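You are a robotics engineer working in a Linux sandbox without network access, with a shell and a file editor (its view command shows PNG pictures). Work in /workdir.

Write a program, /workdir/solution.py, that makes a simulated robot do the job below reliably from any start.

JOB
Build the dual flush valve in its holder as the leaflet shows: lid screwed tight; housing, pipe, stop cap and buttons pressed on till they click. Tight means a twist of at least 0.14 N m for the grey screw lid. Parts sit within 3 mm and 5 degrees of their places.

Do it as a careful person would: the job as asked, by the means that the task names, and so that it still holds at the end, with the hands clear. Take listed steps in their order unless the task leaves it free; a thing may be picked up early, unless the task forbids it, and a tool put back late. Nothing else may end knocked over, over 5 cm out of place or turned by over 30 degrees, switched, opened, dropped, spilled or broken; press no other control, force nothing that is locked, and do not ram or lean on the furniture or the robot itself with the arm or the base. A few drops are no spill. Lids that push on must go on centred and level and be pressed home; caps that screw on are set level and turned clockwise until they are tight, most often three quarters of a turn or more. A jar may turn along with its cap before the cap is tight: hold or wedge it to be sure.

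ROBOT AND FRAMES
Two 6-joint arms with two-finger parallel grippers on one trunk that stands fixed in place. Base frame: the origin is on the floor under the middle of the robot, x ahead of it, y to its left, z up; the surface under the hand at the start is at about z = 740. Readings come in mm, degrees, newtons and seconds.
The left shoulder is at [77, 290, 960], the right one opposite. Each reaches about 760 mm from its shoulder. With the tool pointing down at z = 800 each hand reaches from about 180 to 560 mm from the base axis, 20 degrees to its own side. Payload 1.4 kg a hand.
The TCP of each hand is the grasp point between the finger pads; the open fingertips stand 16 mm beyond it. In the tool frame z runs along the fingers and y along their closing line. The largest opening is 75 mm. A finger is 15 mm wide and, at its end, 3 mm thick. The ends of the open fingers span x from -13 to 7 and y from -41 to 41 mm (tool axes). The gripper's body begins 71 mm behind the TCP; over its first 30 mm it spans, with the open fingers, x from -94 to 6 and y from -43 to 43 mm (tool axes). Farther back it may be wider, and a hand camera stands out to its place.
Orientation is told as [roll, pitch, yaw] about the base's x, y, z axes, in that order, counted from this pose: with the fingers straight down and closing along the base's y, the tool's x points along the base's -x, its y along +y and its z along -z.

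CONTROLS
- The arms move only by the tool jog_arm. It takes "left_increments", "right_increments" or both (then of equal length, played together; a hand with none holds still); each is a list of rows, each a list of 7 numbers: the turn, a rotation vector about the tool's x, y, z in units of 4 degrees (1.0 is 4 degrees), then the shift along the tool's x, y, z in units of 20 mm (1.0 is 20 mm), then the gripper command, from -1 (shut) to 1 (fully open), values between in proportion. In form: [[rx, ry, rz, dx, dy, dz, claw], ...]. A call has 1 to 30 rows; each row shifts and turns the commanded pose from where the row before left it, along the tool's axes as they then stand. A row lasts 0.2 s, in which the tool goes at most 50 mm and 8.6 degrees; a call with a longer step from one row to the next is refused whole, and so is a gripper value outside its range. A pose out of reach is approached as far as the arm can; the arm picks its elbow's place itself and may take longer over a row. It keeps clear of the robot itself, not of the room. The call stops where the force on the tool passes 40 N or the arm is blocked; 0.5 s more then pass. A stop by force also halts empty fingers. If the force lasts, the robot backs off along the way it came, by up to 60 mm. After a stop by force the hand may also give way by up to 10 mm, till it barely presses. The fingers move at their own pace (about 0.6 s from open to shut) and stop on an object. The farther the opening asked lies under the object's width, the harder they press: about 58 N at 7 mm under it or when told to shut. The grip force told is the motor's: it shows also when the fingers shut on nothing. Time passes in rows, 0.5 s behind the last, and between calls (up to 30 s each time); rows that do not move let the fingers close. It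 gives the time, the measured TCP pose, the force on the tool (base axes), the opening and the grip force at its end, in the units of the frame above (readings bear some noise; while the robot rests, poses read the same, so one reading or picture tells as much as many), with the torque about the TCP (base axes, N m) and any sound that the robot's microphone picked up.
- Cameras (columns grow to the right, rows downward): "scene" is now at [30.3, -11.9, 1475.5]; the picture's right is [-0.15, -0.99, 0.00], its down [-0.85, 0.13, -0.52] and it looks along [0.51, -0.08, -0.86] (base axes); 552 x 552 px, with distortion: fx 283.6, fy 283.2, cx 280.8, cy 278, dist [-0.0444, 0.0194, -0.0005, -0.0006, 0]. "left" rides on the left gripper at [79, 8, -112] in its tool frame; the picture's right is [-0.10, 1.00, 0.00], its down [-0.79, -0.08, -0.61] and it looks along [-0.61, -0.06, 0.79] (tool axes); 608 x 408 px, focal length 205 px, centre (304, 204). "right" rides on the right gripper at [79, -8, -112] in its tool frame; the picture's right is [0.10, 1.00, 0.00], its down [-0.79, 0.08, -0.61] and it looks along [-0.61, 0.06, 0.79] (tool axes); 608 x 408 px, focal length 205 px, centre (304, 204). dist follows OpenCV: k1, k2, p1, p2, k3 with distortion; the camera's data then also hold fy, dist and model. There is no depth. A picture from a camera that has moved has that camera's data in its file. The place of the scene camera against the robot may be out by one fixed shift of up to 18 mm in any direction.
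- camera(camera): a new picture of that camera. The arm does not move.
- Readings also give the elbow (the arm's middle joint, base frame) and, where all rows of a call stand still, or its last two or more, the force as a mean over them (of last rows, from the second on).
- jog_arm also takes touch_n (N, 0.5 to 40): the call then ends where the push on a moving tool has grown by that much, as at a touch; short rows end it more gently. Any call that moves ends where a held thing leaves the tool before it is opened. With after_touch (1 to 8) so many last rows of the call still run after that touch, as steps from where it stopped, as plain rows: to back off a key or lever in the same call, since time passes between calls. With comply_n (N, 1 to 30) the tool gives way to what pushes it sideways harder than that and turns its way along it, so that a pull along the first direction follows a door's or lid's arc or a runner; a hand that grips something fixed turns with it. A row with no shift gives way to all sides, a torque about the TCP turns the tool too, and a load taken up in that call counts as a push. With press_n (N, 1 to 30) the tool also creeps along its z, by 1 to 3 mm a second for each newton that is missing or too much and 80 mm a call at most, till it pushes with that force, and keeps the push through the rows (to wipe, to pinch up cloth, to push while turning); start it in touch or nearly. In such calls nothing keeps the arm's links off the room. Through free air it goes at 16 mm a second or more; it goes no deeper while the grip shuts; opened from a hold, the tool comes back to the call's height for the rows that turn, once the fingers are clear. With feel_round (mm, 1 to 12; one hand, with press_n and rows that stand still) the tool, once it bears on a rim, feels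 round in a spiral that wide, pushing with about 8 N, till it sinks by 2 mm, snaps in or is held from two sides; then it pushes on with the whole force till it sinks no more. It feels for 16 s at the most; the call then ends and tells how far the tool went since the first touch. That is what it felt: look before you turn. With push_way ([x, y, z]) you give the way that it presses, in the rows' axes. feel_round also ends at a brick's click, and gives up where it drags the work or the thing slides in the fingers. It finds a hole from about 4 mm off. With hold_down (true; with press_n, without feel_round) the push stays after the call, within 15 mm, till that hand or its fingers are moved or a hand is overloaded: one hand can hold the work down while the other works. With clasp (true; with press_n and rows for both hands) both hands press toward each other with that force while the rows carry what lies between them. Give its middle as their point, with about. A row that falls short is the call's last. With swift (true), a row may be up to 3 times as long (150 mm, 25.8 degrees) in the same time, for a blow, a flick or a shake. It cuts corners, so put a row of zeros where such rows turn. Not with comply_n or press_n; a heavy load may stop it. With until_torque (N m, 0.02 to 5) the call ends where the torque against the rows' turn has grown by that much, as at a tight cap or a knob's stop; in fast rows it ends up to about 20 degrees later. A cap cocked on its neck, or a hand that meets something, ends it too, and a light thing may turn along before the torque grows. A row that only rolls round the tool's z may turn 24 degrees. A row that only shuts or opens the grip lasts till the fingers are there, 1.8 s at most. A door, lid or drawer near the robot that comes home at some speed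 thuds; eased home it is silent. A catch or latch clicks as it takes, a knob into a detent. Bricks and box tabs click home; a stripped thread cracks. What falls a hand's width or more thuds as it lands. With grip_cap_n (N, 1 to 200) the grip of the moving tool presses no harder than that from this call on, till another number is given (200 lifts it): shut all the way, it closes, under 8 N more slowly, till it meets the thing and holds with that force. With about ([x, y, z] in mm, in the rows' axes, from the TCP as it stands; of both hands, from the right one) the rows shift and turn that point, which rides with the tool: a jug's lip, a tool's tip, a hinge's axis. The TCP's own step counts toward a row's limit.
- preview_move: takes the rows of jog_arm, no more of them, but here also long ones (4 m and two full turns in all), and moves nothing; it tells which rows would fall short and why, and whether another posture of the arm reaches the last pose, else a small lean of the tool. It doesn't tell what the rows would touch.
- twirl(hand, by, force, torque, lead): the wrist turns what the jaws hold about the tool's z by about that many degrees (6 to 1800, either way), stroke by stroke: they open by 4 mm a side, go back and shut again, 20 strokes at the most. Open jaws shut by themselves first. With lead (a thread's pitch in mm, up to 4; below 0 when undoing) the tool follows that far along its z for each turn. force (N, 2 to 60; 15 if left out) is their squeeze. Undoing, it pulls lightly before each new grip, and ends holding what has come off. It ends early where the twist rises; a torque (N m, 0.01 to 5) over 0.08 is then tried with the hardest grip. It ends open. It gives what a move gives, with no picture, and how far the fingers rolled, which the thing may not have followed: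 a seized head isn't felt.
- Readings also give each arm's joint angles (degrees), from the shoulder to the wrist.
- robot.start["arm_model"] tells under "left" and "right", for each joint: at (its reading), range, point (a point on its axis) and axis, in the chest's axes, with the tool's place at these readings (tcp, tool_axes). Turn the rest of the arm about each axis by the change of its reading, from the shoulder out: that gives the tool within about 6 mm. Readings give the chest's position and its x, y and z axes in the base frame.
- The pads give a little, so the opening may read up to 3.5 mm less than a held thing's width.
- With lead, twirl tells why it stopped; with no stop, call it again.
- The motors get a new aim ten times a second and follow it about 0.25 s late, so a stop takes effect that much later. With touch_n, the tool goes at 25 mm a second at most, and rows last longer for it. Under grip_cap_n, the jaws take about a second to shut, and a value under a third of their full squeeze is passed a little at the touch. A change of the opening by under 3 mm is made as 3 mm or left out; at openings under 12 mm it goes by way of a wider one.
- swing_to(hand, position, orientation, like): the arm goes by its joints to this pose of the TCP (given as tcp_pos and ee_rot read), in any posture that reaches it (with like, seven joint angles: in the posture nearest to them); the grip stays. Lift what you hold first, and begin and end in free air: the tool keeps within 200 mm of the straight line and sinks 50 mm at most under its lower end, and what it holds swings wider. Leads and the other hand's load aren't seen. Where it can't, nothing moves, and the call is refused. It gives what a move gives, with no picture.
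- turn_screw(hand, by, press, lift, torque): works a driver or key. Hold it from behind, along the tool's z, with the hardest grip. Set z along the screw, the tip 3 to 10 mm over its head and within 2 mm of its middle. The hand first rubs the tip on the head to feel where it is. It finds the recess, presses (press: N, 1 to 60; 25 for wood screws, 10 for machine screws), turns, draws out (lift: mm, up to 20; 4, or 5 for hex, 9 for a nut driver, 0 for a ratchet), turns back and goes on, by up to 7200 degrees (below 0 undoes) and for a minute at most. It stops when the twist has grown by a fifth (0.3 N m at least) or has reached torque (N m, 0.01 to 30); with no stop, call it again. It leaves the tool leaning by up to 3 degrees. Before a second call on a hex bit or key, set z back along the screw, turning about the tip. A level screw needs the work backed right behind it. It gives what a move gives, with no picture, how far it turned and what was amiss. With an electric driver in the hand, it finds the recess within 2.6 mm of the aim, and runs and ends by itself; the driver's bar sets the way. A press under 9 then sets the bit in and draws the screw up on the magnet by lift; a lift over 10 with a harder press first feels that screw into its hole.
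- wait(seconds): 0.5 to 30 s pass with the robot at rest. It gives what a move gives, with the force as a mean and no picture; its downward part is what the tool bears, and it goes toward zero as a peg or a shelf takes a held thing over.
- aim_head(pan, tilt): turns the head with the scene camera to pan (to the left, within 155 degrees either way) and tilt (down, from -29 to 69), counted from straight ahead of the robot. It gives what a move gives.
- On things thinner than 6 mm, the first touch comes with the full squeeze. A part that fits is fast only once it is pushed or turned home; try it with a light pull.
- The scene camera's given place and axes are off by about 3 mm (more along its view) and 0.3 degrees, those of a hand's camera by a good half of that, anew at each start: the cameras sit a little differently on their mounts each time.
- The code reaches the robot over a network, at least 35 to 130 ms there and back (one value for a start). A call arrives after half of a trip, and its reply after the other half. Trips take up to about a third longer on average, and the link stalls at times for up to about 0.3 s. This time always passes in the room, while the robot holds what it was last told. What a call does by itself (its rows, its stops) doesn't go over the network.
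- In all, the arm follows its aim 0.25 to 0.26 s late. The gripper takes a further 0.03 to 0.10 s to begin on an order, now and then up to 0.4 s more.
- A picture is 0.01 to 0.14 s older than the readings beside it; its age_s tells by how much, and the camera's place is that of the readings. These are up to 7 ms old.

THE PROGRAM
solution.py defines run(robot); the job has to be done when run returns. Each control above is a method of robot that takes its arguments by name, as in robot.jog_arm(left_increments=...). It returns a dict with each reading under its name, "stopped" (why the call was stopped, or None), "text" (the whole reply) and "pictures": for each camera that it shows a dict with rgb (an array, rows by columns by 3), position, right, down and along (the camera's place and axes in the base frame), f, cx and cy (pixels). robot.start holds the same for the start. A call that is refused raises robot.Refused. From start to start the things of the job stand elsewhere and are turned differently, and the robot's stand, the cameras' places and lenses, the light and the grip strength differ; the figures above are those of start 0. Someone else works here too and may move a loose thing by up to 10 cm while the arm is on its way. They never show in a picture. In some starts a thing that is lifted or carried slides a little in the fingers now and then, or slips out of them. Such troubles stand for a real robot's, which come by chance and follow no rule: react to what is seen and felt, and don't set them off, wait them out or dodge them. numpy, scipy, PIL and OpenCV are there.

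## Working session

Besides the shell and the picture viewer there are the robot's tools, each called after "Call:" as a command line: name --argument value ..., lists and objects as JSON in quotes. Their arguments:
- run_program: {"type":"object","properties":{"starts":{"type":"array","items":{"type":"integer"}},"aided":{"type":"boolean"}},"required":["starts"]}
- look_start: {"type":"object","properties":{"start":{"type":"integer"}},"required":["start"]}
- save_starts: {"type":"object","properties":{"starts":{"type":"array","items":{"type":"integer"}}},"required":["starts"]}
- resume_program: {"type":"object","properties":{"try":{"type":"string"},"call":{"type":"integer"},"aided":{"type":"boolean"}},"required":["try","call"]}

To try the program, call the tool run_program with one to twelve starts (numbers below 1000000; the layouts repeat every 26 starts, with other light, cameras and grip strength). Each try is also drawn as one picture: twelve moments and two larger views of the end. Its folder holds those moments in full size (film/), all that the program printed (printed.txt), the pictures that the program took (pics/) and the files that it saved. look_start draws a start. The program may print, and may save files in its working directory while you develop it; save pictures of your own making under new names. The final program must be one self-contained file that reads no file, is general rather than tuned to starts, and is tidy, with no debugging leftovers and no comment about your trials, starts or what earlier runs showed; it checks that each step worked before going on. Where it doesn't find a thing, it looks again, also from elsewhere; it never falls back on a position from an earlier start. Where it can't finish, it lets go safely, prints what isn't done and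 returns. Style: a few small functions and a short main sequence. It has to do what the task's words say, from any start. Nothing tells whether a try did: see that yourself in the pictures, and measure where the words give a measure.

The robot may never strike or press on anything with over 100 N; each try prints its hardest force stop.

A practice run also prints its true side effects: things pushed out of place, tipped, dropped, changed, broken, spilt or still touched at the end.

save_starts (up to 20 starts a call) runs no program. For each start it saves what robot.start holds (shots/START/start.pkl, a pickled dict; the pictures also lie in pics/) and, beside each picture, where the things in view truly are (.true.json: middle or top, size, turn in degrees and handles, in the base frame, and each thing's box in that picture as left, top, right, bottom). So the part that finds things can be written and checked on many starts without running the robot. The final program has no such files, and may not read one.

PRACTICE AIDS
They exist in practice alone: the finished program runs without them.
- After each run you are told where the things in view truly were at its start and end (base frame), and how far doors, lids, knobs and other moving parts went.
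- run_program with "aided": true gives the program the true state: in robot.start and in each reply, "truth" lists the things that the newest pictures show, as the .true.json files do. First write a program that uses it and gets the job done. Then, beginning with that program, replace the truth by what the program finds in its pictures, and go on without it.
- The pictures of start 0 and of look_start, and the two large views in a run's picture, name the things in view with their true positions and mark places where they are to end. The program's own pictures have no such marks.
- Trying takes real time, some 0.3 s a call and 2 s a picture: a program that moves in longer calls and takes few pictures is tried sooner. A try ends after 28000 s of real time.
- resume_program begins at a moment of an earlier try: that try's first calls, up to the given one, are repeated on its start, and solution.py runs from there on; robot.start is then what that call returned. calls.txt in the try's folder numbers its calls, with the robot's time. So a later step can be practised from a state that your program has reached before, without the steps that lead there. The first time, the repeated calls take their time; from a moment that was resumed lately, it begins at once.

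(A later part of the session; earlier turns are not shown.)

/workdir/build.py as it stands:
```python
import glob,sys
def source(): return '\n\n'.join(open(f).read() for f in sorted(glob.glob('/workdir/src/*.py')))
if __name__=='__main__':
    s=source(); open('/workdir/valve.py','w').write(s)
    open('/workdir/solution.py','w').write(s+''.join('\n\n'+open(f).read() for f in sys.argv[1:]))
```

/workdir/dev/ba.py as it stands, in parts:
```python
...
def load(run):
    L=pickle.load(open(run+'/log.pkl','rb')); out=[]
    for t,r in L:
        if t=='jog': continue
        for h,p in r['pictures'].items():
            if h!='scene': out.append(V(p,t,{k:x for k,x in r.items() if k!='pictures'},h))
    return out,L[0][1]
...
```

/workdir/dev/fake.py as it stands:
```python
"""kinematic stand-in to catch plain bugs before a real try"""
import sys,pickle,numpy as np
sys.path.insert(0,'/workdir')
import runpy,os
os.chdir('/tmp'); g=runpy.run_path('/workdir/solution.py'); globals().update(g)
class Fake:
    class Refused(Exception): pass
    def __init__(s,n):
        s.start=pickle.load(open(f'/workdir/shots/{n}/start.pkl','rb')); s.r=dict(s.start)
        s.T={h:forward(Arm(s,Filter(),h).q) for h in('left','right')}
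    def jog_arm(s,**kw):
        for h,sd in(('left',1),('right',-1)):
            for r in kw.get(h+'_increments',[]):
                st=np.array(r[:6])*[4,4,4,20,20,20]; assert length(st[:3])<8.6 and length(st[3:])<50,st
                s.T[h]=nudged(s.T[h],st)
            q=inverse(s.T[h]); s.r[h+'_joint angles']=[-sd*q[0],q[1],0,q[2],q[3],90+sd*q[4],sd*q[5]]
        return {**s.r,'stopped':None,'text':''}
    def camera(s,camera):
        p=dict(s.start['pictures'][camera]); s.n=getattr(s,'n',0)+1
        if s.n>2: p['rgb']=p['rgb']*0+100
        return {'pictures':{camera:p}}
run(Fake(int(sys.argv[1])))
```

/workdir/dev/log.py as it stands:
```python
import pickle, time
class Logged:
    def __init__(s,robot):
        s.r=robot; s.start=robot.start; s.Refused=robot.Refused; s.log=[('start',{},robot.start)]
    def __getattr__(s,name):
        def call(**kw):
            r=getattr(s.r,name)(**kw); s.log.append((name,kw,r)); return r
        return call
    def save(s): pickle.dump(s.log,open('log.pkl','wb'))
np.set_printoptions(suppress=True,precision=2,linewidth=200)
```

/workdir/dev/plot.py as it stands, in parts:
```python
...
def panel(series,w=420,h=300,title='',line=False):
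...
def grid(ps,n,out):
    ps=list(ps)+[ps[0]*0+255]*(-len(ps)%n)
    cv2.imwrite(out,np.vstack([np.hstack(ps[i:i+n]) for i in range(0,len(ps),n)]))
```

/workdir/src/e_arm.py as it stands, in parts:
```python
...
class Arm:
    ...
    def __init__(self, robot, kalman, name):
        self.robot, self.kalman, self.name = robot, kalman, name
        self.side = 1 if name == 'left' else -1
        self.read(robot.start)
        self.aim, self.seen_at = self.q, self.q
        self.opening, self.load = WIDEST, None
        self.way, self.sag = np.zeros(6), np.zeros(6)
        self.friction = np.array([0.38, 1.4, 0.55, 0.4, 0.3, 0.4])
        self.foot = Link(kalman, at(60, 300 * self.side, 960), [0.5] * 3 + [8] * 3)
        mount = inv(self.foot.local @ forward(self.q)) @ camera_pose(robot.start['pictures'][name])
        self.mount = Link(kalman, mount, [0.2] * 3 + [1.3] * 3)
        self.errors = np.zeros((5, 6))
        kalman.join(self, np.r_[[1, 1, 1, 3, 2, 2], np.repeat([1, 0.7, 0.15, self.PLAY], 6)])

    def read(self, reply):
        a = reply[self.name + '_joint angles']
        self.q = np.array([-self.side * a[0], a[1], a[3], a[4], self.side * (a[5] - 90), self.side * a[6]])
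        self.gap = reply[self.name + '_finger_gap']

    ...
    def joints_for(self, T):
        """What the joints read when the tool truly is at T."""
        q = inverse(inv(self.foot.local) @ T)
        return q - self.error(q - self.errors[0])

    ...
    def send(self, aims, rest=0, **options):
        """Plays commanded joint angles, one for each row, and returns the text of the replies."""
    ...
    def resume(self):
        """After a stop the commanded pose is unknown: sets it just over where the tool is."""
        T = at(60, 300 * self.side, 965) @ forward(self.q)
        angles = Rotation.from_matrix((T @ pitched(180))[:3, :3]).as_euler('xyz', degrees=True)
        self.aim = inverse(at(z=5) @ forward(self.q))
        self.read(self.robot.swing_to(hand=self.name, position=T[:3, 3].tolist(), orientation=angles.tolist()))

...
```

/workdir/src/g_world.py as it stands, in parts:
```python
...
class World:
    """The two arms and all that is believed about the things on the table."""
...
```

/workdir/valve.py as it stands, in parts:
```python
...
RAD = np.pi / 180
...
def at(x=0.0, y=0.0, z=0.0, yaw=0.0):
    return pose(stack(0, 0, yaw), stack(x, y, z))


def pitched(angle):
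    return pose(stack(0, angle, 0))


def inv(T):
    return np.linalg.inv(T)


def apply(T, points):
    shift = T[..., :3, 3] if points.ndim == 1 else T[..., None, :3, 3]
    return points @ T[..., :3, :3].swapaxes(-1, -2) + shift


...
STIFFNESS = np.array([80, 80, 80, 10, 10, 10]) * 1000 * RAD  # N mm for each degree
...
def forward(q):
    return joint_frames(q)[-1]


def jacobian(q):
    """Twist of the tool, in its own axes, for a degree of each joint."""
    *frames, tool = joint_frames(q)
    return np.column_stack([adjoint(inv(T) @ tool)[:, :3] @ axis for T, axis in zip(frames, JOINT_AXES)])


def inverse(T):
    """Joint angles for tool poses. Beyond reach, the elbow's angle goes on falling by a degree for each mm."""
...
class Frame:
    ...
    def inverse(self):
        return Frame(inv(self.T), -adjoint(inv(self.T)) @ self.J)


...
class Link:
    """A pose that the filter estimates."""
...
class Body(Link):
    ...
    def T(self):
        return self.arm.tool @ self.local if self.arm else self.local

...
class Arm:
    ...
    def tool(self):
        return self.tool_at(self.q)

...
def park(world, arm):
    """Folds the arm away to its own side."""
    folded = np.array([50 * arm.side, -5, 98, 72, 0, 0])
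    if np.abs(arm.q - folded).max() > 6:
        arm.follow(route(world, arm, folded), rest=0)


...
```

```bash
cd /workdir && cut -c1-150 runs/007_start0/printed.txt | sed 's/  */ /g' | awk 'NR<8 || (NR>7 && NR<58) || NR>80' | cut -c1-140 | head -110; grep -v '^   ' runs/008_start0/printed.txt | sed 's/  */ /g' | cut -c1-160 | head -40
```

```text
arr 4.6 c [ 0. -0. -0. 0. 0. 0.] q [-0.4 -1. 1.3 0.3 -0.3 1.4] dp [-4.2 -3.9 2.9] F [-8.2 -5.6 -2.2]
zero 5.5 c [ 0. -0. -0. 0. 0. 0.] q [-0.4 -0.9 0.9 0.3 -0.3 0.4] dp [-2.1 -3.2 3.8] F [-6.8 -4.2 -1. ]
zero 6.5 c [ 0. -0. -0. 0. 0. 0.] q [-0.4 -0.9 0.9 0.3 -0.3 0.4] dp [-2. -3.1 3.9] F [-6.1 -3.8 -0.4]
zero 7.3 c [ 0. -0. -0. 0. 0. 0.] q [-0.4 -0.9 0.9 0.2 -0.3 0.4] dp [-1.7 -2.8 3.8] F [-3.1 -2.2 -0.4]
wait 12.9 c [ 0. -0. -0. 0. 0. 0.] q [-0.4 -0.9 0.8 0.2 -0.3 0.4] dp [-1.7 -2.8 3.8] F [-3.8 -2.4 -0.7]
zero20 17.6 c [ 0. -0. -0. 0. 0. 0.] q [-0.4 -0.9 0.8 0.2 -0.3 0.4] dp [-1.6 -2.6 3.8] F [-3.3 -2.5 0.4]
J1 18.7 c [ 0. 0.4 -0. 0. 0. -0. ] q [-0.4 -0.9 0.9 0.1 -0.3 0.2] dp [-1.3 -2.5 6.5] F [-10.5 -6.6 -2. ]
J1 19.5 c [ 0. 0.8 -0. 0. 0. 0. ] q [-0.3 -0.3 0.4 0.1 -0.3 0.2] dp [ 0.3 -1.1 7.1] F [-10.2 -6.5 -1.9]
J1 20.3 c [-0. 1.2 -0. 0. 0. -0. ] q [-0.3 -0.2 0.3 0.1 -0.3 0.2] dp [ 1.1 -0.6 9. ] F [-8. -5.6 -0.1]
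J1 21.2 c [ 0. 1.6 -0. 0. 0. 0. ] q [-0.3 -0.1 0.3 0. -0.3 0.2] dp [ 2. -0.2 11.4] F [-3. -2.6 -0.5]
J1 22.0 c [ 0. 2. -0. 0. -0. 0.] q [-0.3 1. 0.4 0.1 -0.3 0.2] dp [ 0.2 -1.2 5.8] F [-10.4 -6.8 -1.6]
J1 22.9 c [ 0. 2.4 -0. 0. 0. -0. ] q [-0.3 1.8 -0.4 0.2 -0.3 0.2] dp [1.9 0.1 6.2] F [-10.2 -7. -0.6]
J1 23.7 c [ 0. 2. -0. 0. -0. 0.] q [-0.3 1.8 -0.5 0.3 -0.3 0.2] dp [ 1.5 -0.1 3.4] F [-1.5 -1.1 0.8]
J1 24.7 c [ 0. 1.6 -0. 0. 0. 0. ] q [-0.3 1.9 -1. 0.6 -0.3 0.2] dp [ 1.5 -0.1 2.1] F [1.9 1.9 0.9]
J1 25.5 c [-0. 1.2 -0. 0. 0. -0. ] q [-0.3 1.8 -0. 0.1 -0.3 0.2] dp [-0.7 -1.6 -4.2] F [-6. -4.3 -3.8]
J1 26.3 c [ 0. 0.8 -0. 0. 0. 0. ] q [-0.3 1.8 -0.2 0.1 -0.3 0.2] dp [-0.8 -1.6 -6.8] F [ 4.9 1.6 -0.7]
J1 27.1 c [ 0. 0.4 -0. 0. 0. -0. ] q [-0.3 1.8 -0.5 0.3 -0.3 0.2] dp [-1.1 -1.5 -8.1] F [ 6.8 2.8 -0.1]
J1 28.1 c [ 0. -0. -0. 0. 0. 0.] q [-0.3 1.7 -0.5 0.3 -0.3 0.2] dp [ -1.7 -1.9 -10.8] F [ 6.1 2.5 -1.5]
J1 28.9 c [ 0. -0.4 -0. 0. -0. -0. ] q [-0.3 1.7 -0.4 0.3 -0.3 0.2] dp [ -2.4 -2.4 -13.6] F [ 0.8 -0.9 -2.9]
J1 29.8 c [-0. -0.8 -0. 0. 0. -0. ] q [-0.3 1.6 -0.5 0.4 -0.3 0.2] dp [ -2.3 -2.5 -15.9] F [ 3.9 3. -2.3]
J1 30.6 c [-0. -1.2 -0. 0. 0. -0. ] q [-0.3 1.2 -0.5 0.4 -0.3 0.2] dp [ -2.1 -2.4 -15.5] F [ 5.7 2.4 -1.3]
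J1 31.4 c [-0. -1.6 -0. 0. 0. -0. ] q [-0.3 0.5 -0.5 0.3 -0.3 0.2] dp [ -1.3 -1.9 -13.1] F [ 4.4 2.5 -1. ]
J1 32.3 c [ 0. -2. -0. 0. 0. 0.] q [-0.3 0.2 -0.6 0.4 -0.2 0.2] dp [ -1.5 -2.1 -14.1] F [ 6. 2.5 -1.3]
J1 33.1 c [ 0. -2.4 -0. 0. 0. -0. ] q [-0.3 -0.5 -0.7 0.3 -0.3 0.2] dp [ -0.5 -1.3 -11. ] F [9.2 5.4 0.6]
J1 33.9 c [ 0. -2. -0. 0. 0. 0.] q [-0.3 -0.6 -0.6 0.3 -0.3 0.2] dp [-0.2 -1.1 -7.9] F [4.8 3.7 0.6]
J1 34.8 c [-0. -1.6 -0. 0. 0. -0. ] q [-0.3 -0.6 -0.3 0.4 -0.3 0.2] dp [-1. -1.5 -6.3] F [-0.3 -1. -0.8]
J1 35.7 c [-0. -1.2 -0. 0. 0. -0. ] q [-0.2 -0.6 -0.2 0.2 -0.3 0.2] dp [-0.5 -1.1 -3.7] F [-1.4 -1. -2.1]
J1 36.5 c [-0. -0.8 -0. 0. 0. -0. ] q [-0.2 -0.5 -0.2 0.1 -0.3 0.2] dp [ 0.5 -0.1 -1.1] F [7.2 2.9 1. ]
J1 37.3 c [ 0. -0.4 -0. 0. -0. -0. ] q [-0.2 -0.6 -0. 0.1 -0.3 0.2] dp [ 0.6 -0.5 1.2] F [-5. -2.9 -1. ]
J1 38.2 c [ 0. -0. -0. 0. 0. 0.] q [-0.2 -0.5 -0.1 0. -0.3 0.2] dp [ 1.4 -0.1 4.1] F [-1.8 -1.1 1.5]
J2 39.1 c [ 0. -0. 0.4 0. 0. -0. ] q [-0.2 -0.5 -0. 0.1 -0.3 0.2] dp [2.5 0.8 5.2] F [-3.7 -2.9 0. ]
J2 39.9 c [-0. -0. 0.8 0. 0. -0. ] q [-0.2 -0.5 0.7 0. -0.3 0.2] dp [1.5 0.6 4.4] F [-6.8 -4.2 -0.9]
J2 40.7 c [ 0. -0. 1.2 0. 0. -0. ] q [-0.2 -0.5 0.6 0.2 -0.3 0.2] dp [2.3 0.8 5.5] F [-7.4 -5.2 -0.1]
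J2 41.5 c [ 0. -0. 1.6 0. 0. 0. ] q [-0.2 -0.4 0.7 0.2 -0.3 0.2] dp [3.4 1.4 6.3] F [2.2 1.2 1.8]
J2 42.4 c [ 0. -0. 2. 0. -0. 0.] q [-0.2 -0.4 1. 0.2 -0.3 0.2] dp [3.5 1.7 6.4] F [1.2 0.6 1.9]
J2 43.2 c [-0. -0. 2.4 0. 0. -0. ] q [-0.2 -0.3 1.8 0.2 -0.4 0.2] dp [2.1 1.1 4.6] F [0.8 0.7 0.8]
J2 44.0 c [ 0. -0. 2. 0. -0. 0.] q [-0.2 -0.4 1.8 0.2 -0.3 0.2] dp [0.5 0.3 3.3] F [0.1 0.2 0.6]
J2 45.1 c [ 0. -0. 1.6 0. 0. 0. ] q [-0.2 -0.4 1. 0.5 -0.3 0.2] dp [0.8 0.4 5.3] F [-3.1 -2.4 0.1]
J2 46.0 c [ 0. -0. 1.2 0. 0. -0. ] q [-0.2 -0.4 1.1 0.5 -0.3 0.2] dp [-0.8 -0.4 4.1] F [-9.9 -6.7 -1.9]
J2 46.9 c [-0. -0. 0.8 0. 0. -0. ] q [-0.2 -0.4 0.6 0.5 -0.3 0.2] dp [-0.2 -0.2 4.5] F [-8.6 -5. -2.4]
J2 47.7 c [ 0. -0. 0.4 0. 0. -0. ] q [-0.2 -0.4 0.5 0. -0.3 0.2] dp [-0. -0. 2.4] F [3.7 2.3 1.3]
J2 48.5 c [ 0. -0. -0. 0. 0. 0.] q [-0.2 -0.4 0.3 0. -0.3 0.2] dp [-0.5 -0.5 2.3] F [2.5 1.2 1.3]
J2 49.4 c [-0. -0. -0.4 0. -0. -0. ] q [-0.2 -0.5 -0.6 0.2 -0.3 0.2] dp [0.6 0.1 5.1] F [-8.9 -5.2 -1.3]
J2 50.3 c [-0. -0. -0.8 0. 0. -0. ] q [-0.2 -0.5 -1.1 0.5 -0.3 0.2] dp [0. 0.1 5.6] F [-8.8 -5.5 -2. ]
J2 51.2 c [-0. -0. -1.2 0. 0. -0. ] q [-0.2 -0.5 -1.6 0.5 -0.2 0.2] dp [ 0.5 -0.1 5.7] F [-6.3 -4.9 -0.3]
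J2 52.1 c [ 0. -0. -1.6 0. 0. 0. ] q [-0.2 -0.6 -1.7 0.5 -0.2 0.2] dp [-0.3 -0.4 5.7] F [-10.5 -6.9 -2.7]
J2 53.0 c [ 0. -0. -2. 0. 0. 0.] q [-0.2 -0.6 -2.4 0.6 -0.2 0.2] dp [-0.1 -0.3 6.4] F [-7.3 -4.5 -1.6]
J2 53.8 c [ 0. -0. -2.4 0. 0. -0. ] q [-0.2 -0.6 -2.9 0.7 -0.3 0.2] dp [ 0.5 -0.3 7.1] F [-6.6 -3.9 -0.9]
J2 54.7 c [ 0. -0. -2. 0. 0. 0.] q [-0.2 -0.6 -3.1 0.7 -0.2 0.2] dp [1.9 0.8 8.6] F [-1.3 -0.6 1.4]
J2 55.5 c [ 0. -0. -1.6 0. 0. 0. ] q [-0.2 -0.4 -1.5 0.2 -0.2 0.2] dp [-0.3 -0.4 3.4] F [4.1 2.6 1.2]
J2 56.3 c [-0. -0. -1.2 0. 0. -0. ] q [-0.2 -0.5 -1.3 0.2 -0.3 0.2] dp [ 0.5 -0.6 4.9] F [-9.8 -5.6 -2.4]
J2 57.1 c [-0. -0. -0.8 0. 0. -0. ] q [-0.1 -0.5 -1.5 0.4 -0.3 0.2] dp [1.5 0.8 6.7] F [-4.4 -2.6 -0.7]
J2 58.0 c [-0. -0. -0.4 0. -0. -0. ] q [-0.1 -0.4 -1. 0.4 -0.2 0.2] dp [1.2 0.6 5.1] F [2.9 1.6 1.8]
J2 58.8 c [ 0. -0. -0. 0. 0. 0.] q [-0.1 -0.4 -0.8 0.3 -0.2 0.2] dp [2.2 1.4 6. ] F [-1.7 -0.5 0.6]
J0 59.6 c [ 0.4 -0. -0. 0. 0. 0. ] q [ 0. -0.4 -0.8 0.3 -0.2 0.2] dp [ 3.1 -0.3 6. ] F [-1.9 -2.8 0.3]
J0 60.5 c [ 0.8 -0. -0. 0. 0. 0. ] q [ 0.5 -0.4 -0.8 0.4 -0.3 0.2] dp [2.4 0.7 6. ] F [-3.3 -2.4 -0.7]
J0 61.3 c [ 1.2 -0. -0. 0. 0. -0. ] q [ 0.7 -0.3 -0.6 0.3 -0.3 0.2] dp [ 2.6 -1.1 4.7] F [3.4 1.7 1.5]
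dn 82.3 c [ 0. 1.1 -10.3 9.2 0. 0. ] q [ -0.3 0.4 -10.9 7.7 -0.2 0.2] dp [8.3 3.5 6.5] F [ 1.8 -0.2 1.5]
dn 83.1 c [ 0. 1. -9.6 8.6 0. 0. ] q [ -0.3 0.5 -10.5 7.7 -0.2 0.1] dp [6.9 2.7 6.4] F [2.3 1. 2.3]
dn 84.0 c [ 0. 0.9 -8.9 8. 0. 0. ] q [ -0.3 0.5 -10.2 7.7 -0.2 0.1] dp [6.3 2.4 7. ] F [1.6 2.2 1.7]
dn 84.8 c [ 0. 0.7 -8.2 7.5 0. 0. ] q [-0.3 0.6 -9.5 7.7 -0.2 0.1] dp [3.9 1. 6. ] F [3. 0.8 2.1]
dn 85.6 c [ 0. 0.6 -7.5 6.9 0. 0. ] q [-0.3 0.6 -9.3 7.6 -0.2 0.2] dp [3.7 0.8 6.8] F [3. 0.8 2.9]
dn 86.4 c [ 0. 0.5 -6.9 6.4 0. 0. ] q [-0.2 0.7 -8.1 7.2 -0.2 0.2] dp [ 1.1 -0.4 3.7] F [5.2 2.5 2.5]
dn 87.3 c [ 0. 0.4 -6.3 5.8 0. 0. ] q [-0.2 0.8 -7.4 6.7 -0.2 0.2] dp [ 1. -0.7 2.1] F [5.7 3.9 1.6]
dn 88.1 c [ 0. 0.4 -5.7 5.3 0. 0. ] q [-0.3 0.8 -7.1 6.2 -0.2 0.1] dp [2. 0. 2.6] F [5.7 2.4 1.6]
dn 89.0 c [ 0. 0.3 -5.1 4.8 0. 0. ] q [-0.2 0.9 -6.6 5.8 -0.2 0.2] dp [1.3 0. 2.1] F [6.4 2.2 2.3]
dn 89.8 c [ 0. 0.2 -4.5 4.3 0. 0. ] q [-0.2 0.9 -6.1 5.3 -0.2 0.1] dp [ 1.6 -0.3 1.7] F [6.4 3.6 2.5]
dn 90.6 c [ 0. 0.2 -3.9 3.8 0. 0. ] q [-0.2 0.9 -5.4 4.7 -0.2 0.2] dp [ 1. -0.4 0.3] F [6.6 4.2 1.7]
dn 91.7 c [ 0. 0.1 -3.4 3.3 0. 0. ] q [-0.2 1. -5.2 4.2 -0.2 0.2] dp [2. 0.6 0.9] F [6.6 4.1 2.2]
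dn 92.5 c [ 0. 0.1 -2.9 2.8 0. 0. ] q [-0.2 1. -4.1 3.6 -0.2 0.2] dp [ 0.6 -0.3 -2.1] F [7.7 3.7 1.5]
dn 93.4 c [ 0. 0.1 -2.4 2.3 0. 0. ] q [-0.2 1.1 -4. 3.2 -0.2 0.2] dp [ 1.5 0.2 -0.9] F [6.5 3.2 1.8]
dn 94.4 c [ 0. 0. -1.9 1.8 0. 0. ] q [-0.2 1.1 -3.4 2.8 -0.2 0.2] dp [ 1.4 0. -1.2] F [6.1 3.2 1.1]
dn 95.2 c [ 0. 0. -1.4 1.4 0. 0. ] q [-0.2 1.1 -2.8 2.2 -0.2 0.2] dp [ 0.8 -0.1 -2.4] F [8.8 3.7 2.2]
dn 96.0 c [ 0. 0. -0.9 0.9 0. 0. ] q [-0.2 1.2 -2. 1.6 -0.2 0.2] dp [ 0. -0.6 -3.9] F [8.1 4.8 1.4]
dn 96.8 c [ 0. -0. -0.5 0.5 0. 0. ] q [-0.2 1.2 -1.7 1.2 -0.2 0.2] dp [ 0.3 -0.1 -3.7] F [7.8 4.7 1.4]
dn 97.7 c [0. 0. 0. 0. 0. 0.] q [-0.2 1.2 -1. 0.7 -0.2 0.2] dp [ 0. -0.5 -4.9] F [8.8 4.6 0.2]
up 98.9 c [ 0. 1.5 -11.9 10.4 0. 0. ] q [ -0.2 0.2 -11.3 7.6 -0.2 0.1] dp [10.1 5.1 5.5] F [-9.3 -5.1 -2.9]
slow 105.4 c [0. 0. 0. 0. 0. 0.] q [-0.1 1.2 -0.9 0.6 -0.2 0.2] dp [-0.2 -0.3 -5.1] F [7.6 4.4 0.1]
up 106.6 c [ 0. 1.5 -11.9 10.4 0. 0. ] q [ -0.1 0.2 -10.7 7.6 -0.2 0.1] dp [7.5 4.4 2.9] F [-9.1 -5.9 -2.8]
fast 108.0 c [0. 0. 0. 0. 0. 0.] q [-0.1 1.2 -1. 1.1 -0.2 0.2] dp [-2.1 -1.1 -4.4] F [8.5 4.2 0.8]
Traceback (most recent call last):
 File "solution.py", line 93, in run
 x.play(h,[fk(h,q0+np.array([.6,1,1,.6,.6,.6])*2.5*(1-i/8)*(-1)**i) for i in range(9) for _ in range(2)]); show('dither')
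 ~~~~~~^^^^^^^^^^^^^^^^^^^^^^^^^^^^^^^^^^^^^^^^^^^^^^^^^^^^^^^^^^^^^^^^^^^^^^^^^^^^^^^^^^^^^^^^^^^^^^^^^^
 File "solution.py", line 49, in play
 s.jog(h,rows,**kw)
 ~~~~~^^^^^^^^^^^^^
 File "solution.py", line 40, in jog
 s.last=s.r.jog_arm(**{h+'_increments':[[float(x) for x in r] for r in rows]},**kw); s.note('jog',s.last)
 ~~~~~~~~~~~^^^^^^^^^^^^^^^^^^^^^^^^^^^^^^^^^^^^^^^^^^^^^^^^^^^^^^^^^^^^^^^^
Refused: row 3 steps farther than a row can; nothing moved
above c-P [ 0. 0. 30.] p-P [-1.4 -1.7 37.7] c-q [ 0.4 1.4 -0.7 -0.2 0.4 0.6] F [-3.9 0.9 1.7]
push c-P [ 0. 0. 10.] p-P [ 3.7 -3.2 20.8] c-q [ 0.4 1.3 0.4 -0.6 0.4 0.5] F [-3.1 0.3 2.1]
push c-P [0. 0. 0.] p-P [ 5.9 -4. 11. ] c-q [ 0.4 1.1 0.8 -0.5 0.4 0.5] F [-1.1 -0.2 2.7]
push c-P [ 0. 0. -10.] p-P [ 6.5 -4. 2. ] c-q [ 0.4 1.3 0.9 -0.5 0.4 0.5] F [-0.5 -0.7 2.8]
push c-P [ 0. 0. -20.] p-P [ 7.2 -4.1 -1.2] c-q [ 0.4 2. 1. -1.2 0.3 0.5] F [-0.7 -0.4 5.8]
push c-P [ 0. 0. -30.] p-P [ 7.2 -4.2 -2.3] c-q [ 0.3 3.1 1. -2.4 0.3 0.5] F [-6.7 1.2 8.7]
push c-P [ 0. 0. -40.] p-P [ 7.2 -4.3 -3.1] c-q [ 0.3 4.2 1.2 -3.7 0.3 0.4] F [-8.2 1.9 12.3]
push c-P [ 0. 0. -50.] p-P [ 7.5 -4.5 -4. ] c-q [ 0.3 5. 1.8 -5.4 0.2 0.4] F [-8.3 1.6 16.1]
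side c-P [ 6. 0. -50.] p-P [ 8. -4.3 -4. ] c-q [ 0.5 5.1 1.2 -5.9 0.1 0.6] F [-8.3 2. 15.9]
side c-P [ 12. 0. -50.] p-P [ 8.8 -4. -3.9] c-q [ 0.5 4.9 1.2 -6.9 -0.2 0.6] F [-9.4 2. 15.5]
side c-P [ 0. 0. -50.] p-P [ 8. -4.6 -3.9] c-q [ 0.2 4.3 3.2 -6.6 -0.3 0.2] F [ 4.6 -2. 16.4]
side c-P [-12. 0. -50.] p-P [ 6.5 -6.3 -3.7] c-q [-0.1 4.5 3.4 -4.8 -0.3 -0.2] F [ 5.3 -1.2 17.1]
side c-P [ 0. 0. -50.] p-P [ 7.5 -4.3 -3.9] c-q [ 0.2 5.1 1.6 -5.3 -0.3 0.2] F [-7.4 2.4 16.2]
side c-P [ 0. 10. -50.] p-P [ 8.2 -2.7 -3.7] c-q [ 0.7 4.4 3.1 -6. -1.2 0.8] F [ 3.1 -2.9 16.9]
side c-P [ 0. -10. -50.] p-P [ 6.9 -7. -4.1] c-q [-0.6 5.1 1.3 -5.5 -0.2 -0.8] F [-7.7 4.1 16.1]
side c-P [ 0. 0. -50.] p-P [ 8.1 -4.3 -3.7] c-q [ 0.2 4.4 2.9 -6.3 -0.2 0.2] F [ 3.8 -1.7 16.3]
side c-P [ 0. 0. -20.] p-P [ 7.9 -4.1 -1.3] c-q [ 0.2 1.3 2.2 -2.2 -0.2 0.2] F [ 7.8 -3. 6.8]
side c-P [ 0. 0. 30.] p-P [-6.2 0.4 15. ] c-q [ 0.1 -2. -0.1 0.2 -0.2 0.2] F [ 2. -0.8 -3.2]
STOP stopped in row 6 (right hand): the force on the tool changed by as much as was asked; the commanded pose now lies on the row's line, as far along as the to
touch c-P [ 0. 0. -30.] p-P [-1.1 -1.6 12.7] c-q [ 0.2 4.1 2.2 -7. -0.2 0.2] F [ 3.2 -1.2 -0.3]
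zero c-P [ 0. 0. -30.] p-P [-1.2 -1.6 12.7] c-q [ 0.2 4.1 2.2 -7. -0.2 0.2] F [ 3.6 -1.3 -0.2]
press8 c-P [ 0. 0. -30.] p-P [ 3.2 -3. 8.6] c-q [ 0.2 4. 1.7 -5.2 -0.2 0.2] F [ 2.1 -0.9 1.5]
zero c-P [ 0. 0. -30.] p-P [ 3.5 -3.2 8.2] c-q [ 0.2 4. 1.7 -5. -0.2 0.2] F [-0.2 -0.1 2.8]
press25 c-P [ 0. 0. -30.] p-P [ 3.8 -3.6 -6.2] c-q [ 0.2 1.4 3. -4.6 -0.2 0.3] F [-4.4 1.4 14.7]
zero c-P [ 0. 0. -30.] p-P [ 3.8 -3.6 -6.2] c-q [ 0.2 1.4 3.1 -4.7 -0.2 0.3] F [-6.5 1.7 23.4]
feel c-P [ 0. 0. -30.] p-P [ 3.8 -2.1 -2.8] c-q [-0.1 2. 2.7 -4.7 -0.8 -0.3] F [-1.6 0.2 12. ]
up40 c-P [ 0. 0. -30.] p-P [-0.7 0.3 1.4] c-q [-0.1 2.4 2.8 -6.3 -0.5 -0.3] F [ 1.6 -0.8 -0.9]
```

```bash
cd /workdir && python - <<'E'
import re
s=open('src/e_arm.py').read()
s=s.replace('''        a = reply[self.name + '_joint angles']
        self.q = np.array([-self.side * a[0], a[1], a[3], a[4], self.side * (a[5] - 90), self.side * a[6]])
''','''        """Takes the joint angles, refined by the finer reading of the tool's position."""
        a = reply[self.name + '_joint angles']
        q = np.array([-self.side * a[0], a[1], a[3], a[4], self.side * (a[5] - 90), self.side * a[6]])
        miss = apply(inv(self.nominal @ forward(q)), np.array(reply[self.name + '_tcp_pos']))
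        self.q = q + np.linalg.pinv(jacobian(q)[3:], 0.05) @ miss
''')
s=s.replace('''        self.read(robot.start)
''','''        self.nominal = at(60, 300 * self.side, 960)
        self.read(robot.start)
''').replace("Link(kalman, at(60, 300 * self.side, 960),","Link(kalman, self.nominal,").replace("T = at(60, 300 * self.side, 965) @ forward(self.q)","T = at(z=5) @ self.nominal @ forward(self.q)")
open('src/e_arm.py','w').write(s)
E
cat > dev/e7.py <<'E'
def run(robot):
    robot=Logged(robot); w=World(robot); L,R=w.arms; D=[]
    def rec(tag):
        r=robot.log[-1][2]; D.append((tag,R.aim.copy(),R.q.copy(),r['right_wrist_force'],r['right_torque'],r['time']))
    try:
        park(w,L)
        for k,(rad,z,tilt) in enumerate(((350,940,0),(480,940,25),(580,940,40))):
            q0=R.joints_for(at(60,-300,0,-35)@at(rad,0,z)@pitched(180-tilt)); print(q0)
            R.send([q0],2); rec((k,'arr'))
            for j,amp,n in ((1,2.6,10),(2,2.0,10),(3,1.0,5),(0,1.0,5)):
                for a in np.r_[np.linspace(0,1,n+1)[1:],np.linspace(1,-1,2*n+1)[1:],np.linspace(-1,0,n+1)[1:]]:
                    R.send(np.linspace(R.aim,q0+a*amp*np.eye(6)[j],4)[1:],1); rec((k,j))
    finally: pickle.dump(D,open('D.pkl','wb'))
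E
python build.py dev/log.py dev/e7.py && python dev/fake.py 0 2>&1 | tail -3
```

```text
[-35.    27.56  79.33  73.11  -0.     0.  ]
[-35.    33.6   70.95  50.44  -0.    -0.  ]
[-35.    45.12  57.25  37.62   0.     0.  ]
```

Call:
run_program --starts '[0]'

```text
start 0: the program ran to its end; ended at 528 s after 364 calls; force stops 0; side effects: none; picture: runs/011_start0/film.png
truly, at the start (base frame, mm): valve seat middle [490.0, 115.0, 798.0], turned -4.0 degrees; red seal washer middle [459.0, -197.0, 758.0], turned -84.0 degrees; grey lift tube middle [555.0, -251.0, 788.0], turned 42.0 degrees; blue float middle [376.0, -215.0, 755.0], turned 30.0 degrees; steel ring weight middle [309.0, -414.0, 744.0], turned -40.0 degrees; green float middle [310.0, -197.0, 754.0], turned 138.0 degrees; white valve housing middle [398.0, 234.0, 768.0], turned 95.0 degrees; black overflow pipe middle [470.0, -309.0, 808.0], turned -84.0 degrees; yellow stop cap middle [320.0, -279.0, 747.0], turned -55.0 degrees; grey screw lid middle [333.0, -87.0, 751.0], turned 86.0 degrees; large flush button middle [359.0, 47.0, 748.0], turned -158.0 degrees; small flush button middle [581.0, 237.0, 748.0], turned -117.0 degrees; peg board middle [465.0, -254.0, 757.0], turned -84.0 degrees
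truly, at the end (base frame, mm): valve seat middle [490.0, 115.0, 798.0], turned -4.0 degrees; red seal washer middle [459.0, -197.0, 758.0], turned -84.0 degrees; grey lift tube middle [555.0, -251.0, 788.0], turned 42.0 degrees; blue float middle [376.0, -215.0, 755.0], turned 30.0 degrees; steel ring weight middle [309.0, -414.0, 744.0], turned -40.0 degrees; green float middle [310.0, -197.0, 754.0], turned 138.0 degrees; white valve housing middle [398.0, 234.0, 768.0], turned 95.0 degrees; black overflow pipe middle [470.0, -309.0, 808.0], turned -84.0 degrees; yellow stop cap middle [320.0, -279.0, 747.0], turned -55.0 degrees; grey screw lid middle [333.0, -87.0, 751.0], turned 86.0 degrees; large flush button middle [359.0, 47.0, 748.0], turned -158.0 degrees; small flush button middle [581.0, 237.0, 748.0], turned -117.0 degrees; valve carton middle [852.0, -550.0, 790.0], turned -96.0 degrees; peg board middle [465.0, -254.0, 757.0], turned -84.0 degrees
[-35.    27.56  79.33  73.11  -0.     0.  ]
[-35.    33.6   70.95  50.44  -0.    -0.  ]
[-35.    45.12  57.25  37.62   0.     0.  ]
```

```bash
cd /workdir && cat > /tmp/b.py <<'E'
import sys,pickle; sys.path.insert(0,'/workdir')
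from valve import *
from dev.plot import *
D=pickle.load(open('runs/011_start0/D.pkl','rb')); ps=[]
for k in range(3):
    a0=[d[1] for d in D if d[0]==(k,'arr')][0]
    for j in (1,2,3,0):
        S=[d for d in D if d[0]==(k,j)]; A=np.array([d[1] for d in S])-a0; Q=np.array([d[2] for d in S])-a0
        tau=np.array([jacobian(d[2]).T@np.r_[np.array(d[4])@forward(d[2])[:3,:3]*1000*RAD,np.array(d[3])@forward(d[2])[:3,:3]]/STIFFNESS/RAD*RAD for d in S])
        n=np.arange(len(S))
        ps.append(panel([(n,A[:,j]),(n,Q[:,j]),(n,Q[:,2] if j!=2 else Q[:,3]),(n,Q[:,j]-tau[:,j])],title=f'post {k} J{j+1} aim/q/elbow/q+tau',line=True))
grid(ps,4,'v/a.png')
E
python /tmp/b.py
```

```text
(no output)
```

View /workdir/v/a.png

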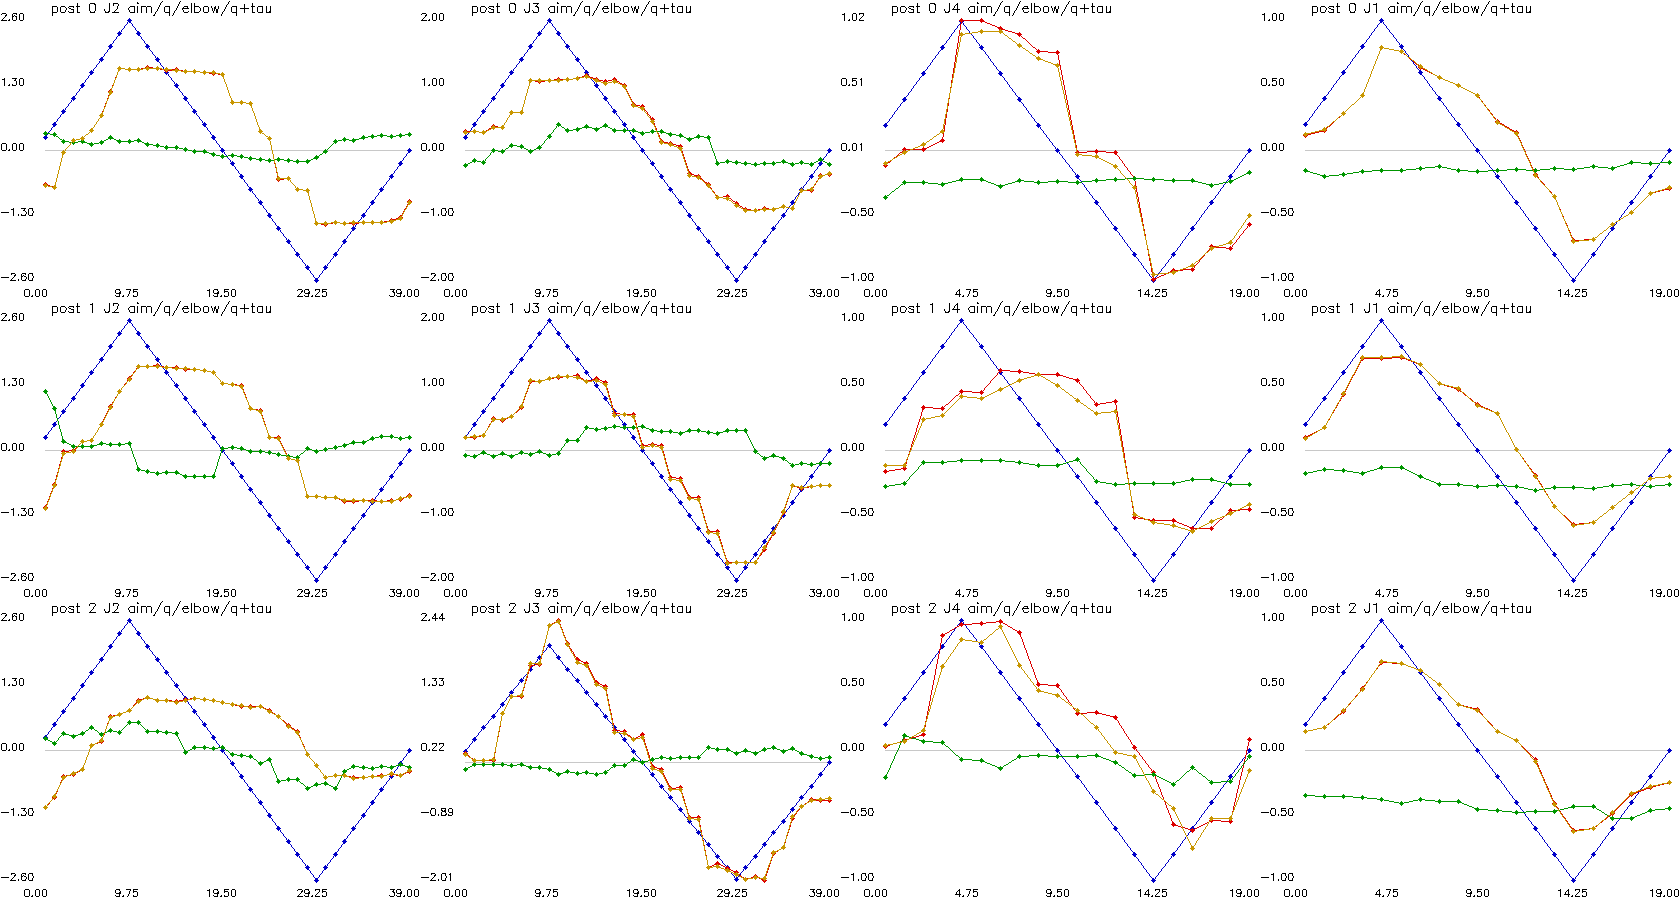

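```bash
cd /workdir && sed -i 's#/STIFFNESS/RAD\*RAD#/STIFFNESS/RAD#' /tmp/b.py && sed -i "s#(n,Q\[:,2\] if j!=2 else Q\[:,3\]),##" /tmp/b.py && python /tmp/b.py
```

```text
(no output)
```

View /workdir/v/a.png

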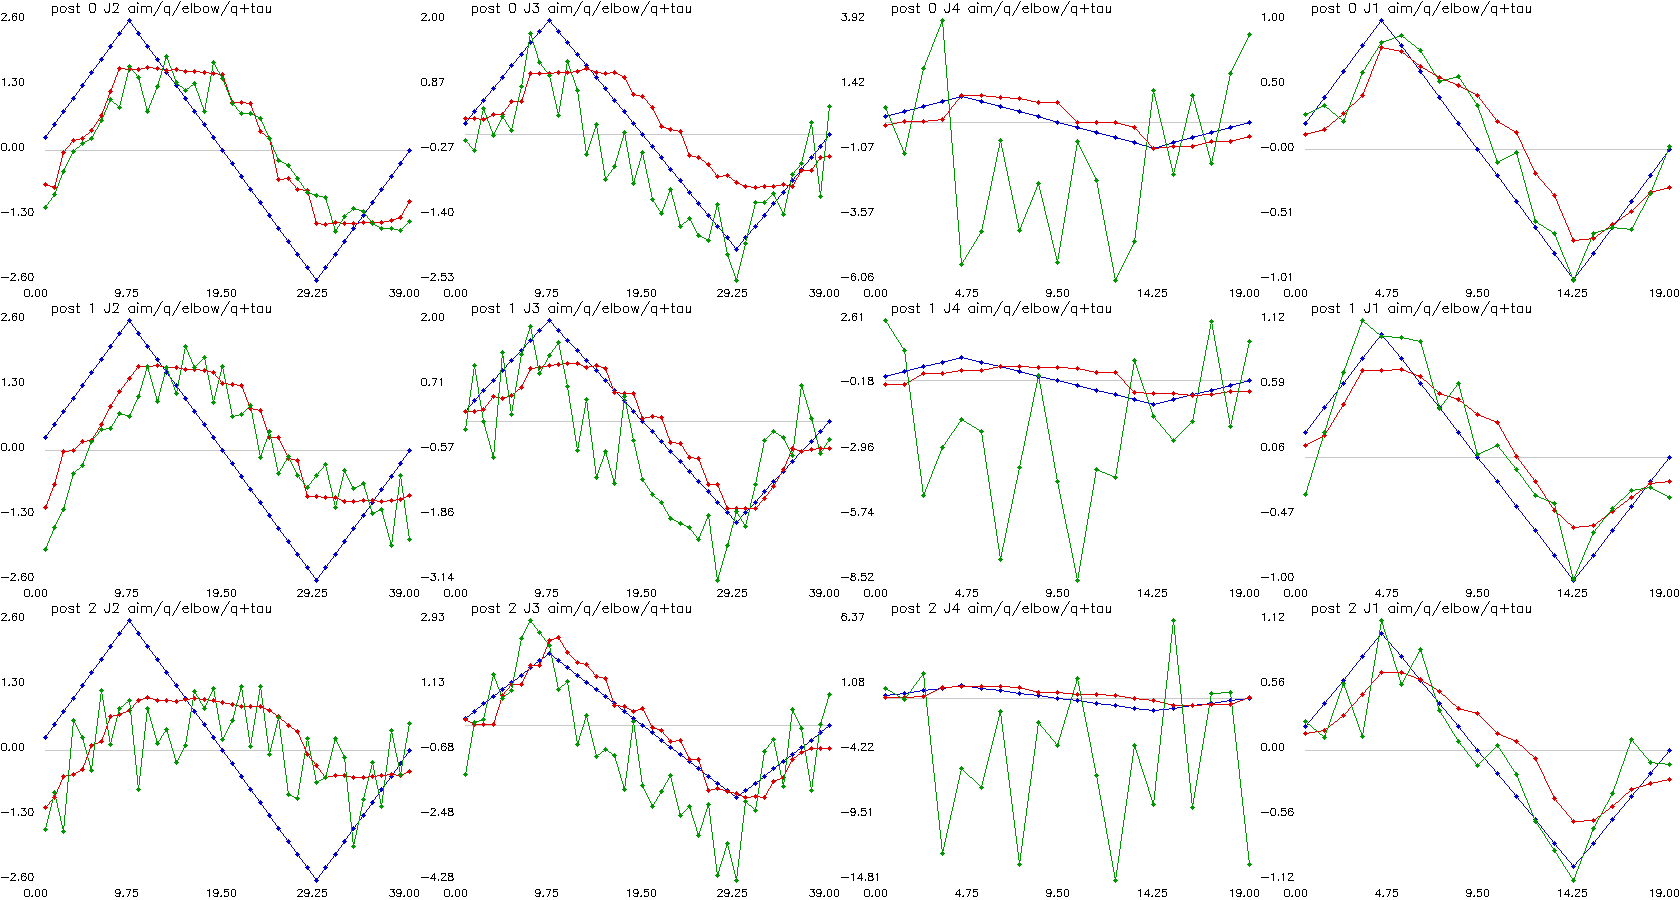

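```bash
cd /workdir && cat > dev/e7.py <<'E'
def run(robot):
    robot=Logged(robot); w=World(robot); L,R=w.arms; rng=np.random.default_rng(0)
    park(w,L); f=np.array([.4,1.5,.8,.6,.5,.5]); off=np.array([1.5,-4,-3,2.5,2,2]); alt=np.array([1,1,-1,1,1,1])
    def ramp(n,o=off): return lambda q:np.vstack([np.linspace(R.aim,q+o,3)[1:],[q+o],np.linspace(q+o,q,n+1)[1:]])
    def dith(k,a0,a1,n): return lambda q:np.array([q+alt*f*a*(-1)**i for i,a in enumerate(np.linspace(a0,a1,n)) for _ in range(k)]+[q])
    def vert(step):
        def g(q):
            P=inverse(at(z=np.r_[15,30,40,40,np.arange(40-step,-.1,-step)])@forward(q)); P[:4]+=off*[1,0,0,0,1,1]; return P
        return g
    ways=dict(r1=ramp(1),r3=ramp(3),r8=ramp(8),r20=ramp(20),v8=vert(8),v2=vert(2),d1=dith(1,2,.3,20),d2=dith(2,1.8,.4,12))
    for k,(rad,z,tilt) in enumerate(((350,940,0),(480,940,25),(580,940,40))):
        T0=at(60,-300,0,-35)@at(rad,0,z)@pitched(180-tilt); R.send([R.joints_for(T0)],2)
        for name,g in ways.items():
            E=[];Q=[]
            for i in range(7):
                T=T0.copy(); T[:3,3]+=rng.normal(0,1,3); q=R.joints_for(T); R.send(g(q),1)
                E.append((R.tool[:3,3]-T[:3,3])@at(yaw=-35)[:3,:3]); Q.append(q-R.q)
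            print(k,name,np.std(E,0,ddof=1),np.mean(Q,0),np.std(Q,0,ddof=1))
E
python build.py dev/log.py dev/e7.py && python dev/fake.py 0 2>&1 | tail -1
```

```text
2 d2 [1.45 0.44 2.74] [-25.35  59.05 -50.97 -84.72  -7.3    1.95] [0.04 0.19 0.14 0.47 0.03 0.01]
```

Call:
run_program --starts '[0]'

```text
start 0: the program ran to its end; ended at 676 s after 172 calls; force stops 0; side effects: none; picture: runs/012_start0/film.png
truly, at the start (base frame, mm): valve seat middle [490.0, 115.0, 798.0], turned -4.0 degrees; red seal washer middle [459.0, -197.0, 758.0], turned -84.0 degrees; grey lift tube middle [555.0, -251.0, 788.0], turned 42.0 degrees; blue float middle [376.0, -215.0, 755.0], turned 30.0 degrees; steel ring weight middle [309.0, -414.0, 744.0], turned -40.0 degrees; green float middle [310.0, -197.0, 754.0], turned 138.0 degrees; white valve housing middle [398.0, 234.0, 768.0], turned 95.0 degrees; black overflow pipe middle [470.0, -309.0, 808.0], turned -84.0 degrees; yellow stop cap middle [320.0, -279.0, 747.0], turned -55.0 degrees; grey screw lid middle [333.0, -87.0, 751.0], turned 86.0 degrees; large flush button middle [359.0, 47.0, 748.0], turned -158.0 degrees; small flush button middle [581.0, 237.0, 748.0], turned -117.0 degrees; peg board middle [465.0, -254.0, 757.0], turned -84.0 degrees
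truly, at the end (base frame, mm): valve seat middle [490.0, 115.0, 798.0], turned -4.0 degrees; red seal washer middle [459.0, -197.0, 758.0], turned -84.0 degrees; grey lift tube middle [555.0, -251.0, 788.0], turned 42.0 degrees; blue float middle [376.0, -215.0, 755.0], turned 30.0 degrees; steel ring weight middle [309.0, -414.0, 744.0], turned -40.0 degrees; green float middle [310.0, -197.0, 754.0], turned 138.0 degrees; white valve housing middle [398.0, 234.0, 768.0], turned 95.0 degrees; black overflow pipe middle [470.0, -309.0, 808.0], turned -84.0 degrees; yellow stop cap middle [320.0, -279.0, 747.0], turned -55.0 degrees; grey screw lid middle [333.0, -87.0, 751.0], turned 86.0 degrees; large flush button middle [359.0, 47.0, 748.0], turned -158.0 degrees; small flush button middle [581.0, 237.0, 748.0], turned -117.0 degrees; valve carton middle [852.0, -550.0, 790.0], turned -96.0 degrees; peg board middle [465.0, -254.0, 757.0], turned -84.0 degrees
0 r1 [1.51 0.58 0.82] [-0.38  1.12  0.27 -0.45 -0.61 -0.55] [0.09 0.35 0.56 0.3  0.11 0.11]
0 r3 [0.81 0.6  0.66] [-0.35  0.8   0.71 -0.46 -0.64 -0.66] [0.14 0.18 0.18 0.25 0.13 0.14]
0 r8 [0.73 0.29 0.46] [-0.45  1.15  0.31 -0.07 -0.5  -0.51] [0.08 0.11 0.16 0.16 0.14 0.1 ]
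0 r20 [0.65 0.59 1.28] [-0.58  1.22 -0.1   0.27 -0.25 -0.17] [0.1  0.16 0.21 0.16 0.1  0.17]
0 v8 [1.02 0.58 1.67] [-0.43  0.37 -0.11  0.09 -0.27 -0.24] [0.11 0.3  0.37 0.19 0.09 0.16]
0 v2 [0.29 0.55 1.24] [-0.26  0.21 -0.16  0.16 -0.27 -0.32] [0.06 0.22 0.14 0.11 0.08 0.16]
0 d1 [0.48 0.43 0.57] [-0.07 -0.36 -0.94  0.75  0.1   0.06] [0.06 0.11 0.18 0.13 0.07 0.11]
0 d2 [0.62 0.41 0.54] [-0.06 -0.24 -1.2   0.87  0.19  0.17] [0.06 0.15 0.21 0.11 0.02 0.08]
1 r1 [1.02 0.57 0.68] [-0.49  1.11 -0.63  0.25 -0.22 -0.46] [0.08 0.33 0.44 0.21 0.13 0.11]
1 r3 [0.91 0.82 0.92] [-0.45  1.22 -0.94  0.52 -0.22 -0.42] [0.15 0.25 0.57 0.39 0.15 0.1 ]
1 r8 [1.07 0.62 1.2 ] [-0.53  1.17 -0.61  0.43 -0.19 -0.28] [0.08 0.16 0.27 0.14 0.15 0.08]
1 r20 [0.85 1.14 1.55] [-0.3   0.37  0.84 -0.46 -0.44 -0.72] [0.18 0.45 0.78 0.56 0.19 0.14]
1 v8 [0.83 0.62 3.19] [-0.17 -1.71  2.42 -1.59 -0.27 -0.69] [0.08 0.35 0.43 0.3  0.09 0.11]
1 v2 [1.77 0.51 2.52] [-0.2  -2.21  3.81 -2.33 -0.3  -0.66] [0.08 0.55 1.06 0.63 0.08 0.17]
1 d1 [0.73 0.58 2.53] [-0.08 -2.77  3.87 -2.14  0.12 -0.13] [0.04 0.25 0.34 0.19 0.11 0.1 ]
1 d2 [0.56 0.79 1.45] [-0.04 -2.7   3.85 -2.02  0.22 -0.06] [0.1  0.19 0.24 0.16 0.08 0.08]
2 r1 [0.87 1.65 2.09] [-0.26 -1.83  5.54 -3.33 -0.41 -0.88] [0.19 0.33 0.44 0.22 0.17 0.17]
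2 r3 [0.59 0.56 2.14] [-0.23 -1.66  5.29 -3.1  -0.45 -0.89] [0.08 0.33 0.38 0.4  0.18 0.09]
2 r8 [0.38 0.96 3.3 ] [-0.45 -1.78  5.46 -3.17 -0.34 -0.76] [0.11 0.25 0.2  0.17 0.16 0.11]
2 r20 [1.05 1.19 3.8 ] [-0.44 -2.84  7.13 -4.22 -0.13 -0.78] [0.09 0.7  1.4  0.94 0.13 0.07]
2 v8 [0.36 0.55 0.82] [-0.09 -6.72  9.56 -5.97  0.01 -0.78] [0.07 0.17 0.4  0.31 0.13 0.13]
2 v2 [1.48 0.74 1.19] [ 0.03 -5.9   8.6  -5.74  0.07 -0.66] [0.1  0.7  1.13 0.55 0.13 0.11]
2 d1 [1.09 0.35 3.27] [ 0.08 -3.4   6.41 -4.41  0.49 -0.12] [0.05 0.23 0.6  0.26 0.09 0.11]
2 d2 [0.68 0.59 2.21] [-0.01 -3.18  6.05 -4.32  0.47  0.01] [0.08 0.25 0.46 0.25 0.08 0.08]
```

```bash
cd /workdir && sed -n '3p;26p' runs/012_start0/calls.txt | cut -c1-900; grep -n "^   " runs/008_start0/printed.txt | head -8 | cut -c1-260
```

```text
3 8.5 s jog_arm
26 70.7 s jog_arm
19:    ow 1 (row 1: joint 2 at its end (1 is at the shoulder); short by 489.0 mm and 0.0 degrees; no clear posture re
22:    ["stopped in row 6 (right hand): the force on the tool changed by as much as was asked; the commanded pose now lies on the row's line, as far along as the tool got"]
23:    ow 1 (row 1: joint 2 at its end (1 is at the shoulder); short by 499.0 mm and 0.0 degrees; no clear posture re
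25:    ow 1 (row 1: joint 2 at its end (1 is at the shoulder); short by 499.0 mm and 0.0 degrees; no clear posture re
27:    []
28:    ow 1 (row 1: joint 2 at its end (1 is at the shoulder); short by 517.0 mm and 0.0 degrees; no clear posture re
30:    ow 1 (row 1: joint 2 at its end (1 is at the shoulder); short by 517.0 mm and 0.0 degrees; no clear posture re
32:    []
```

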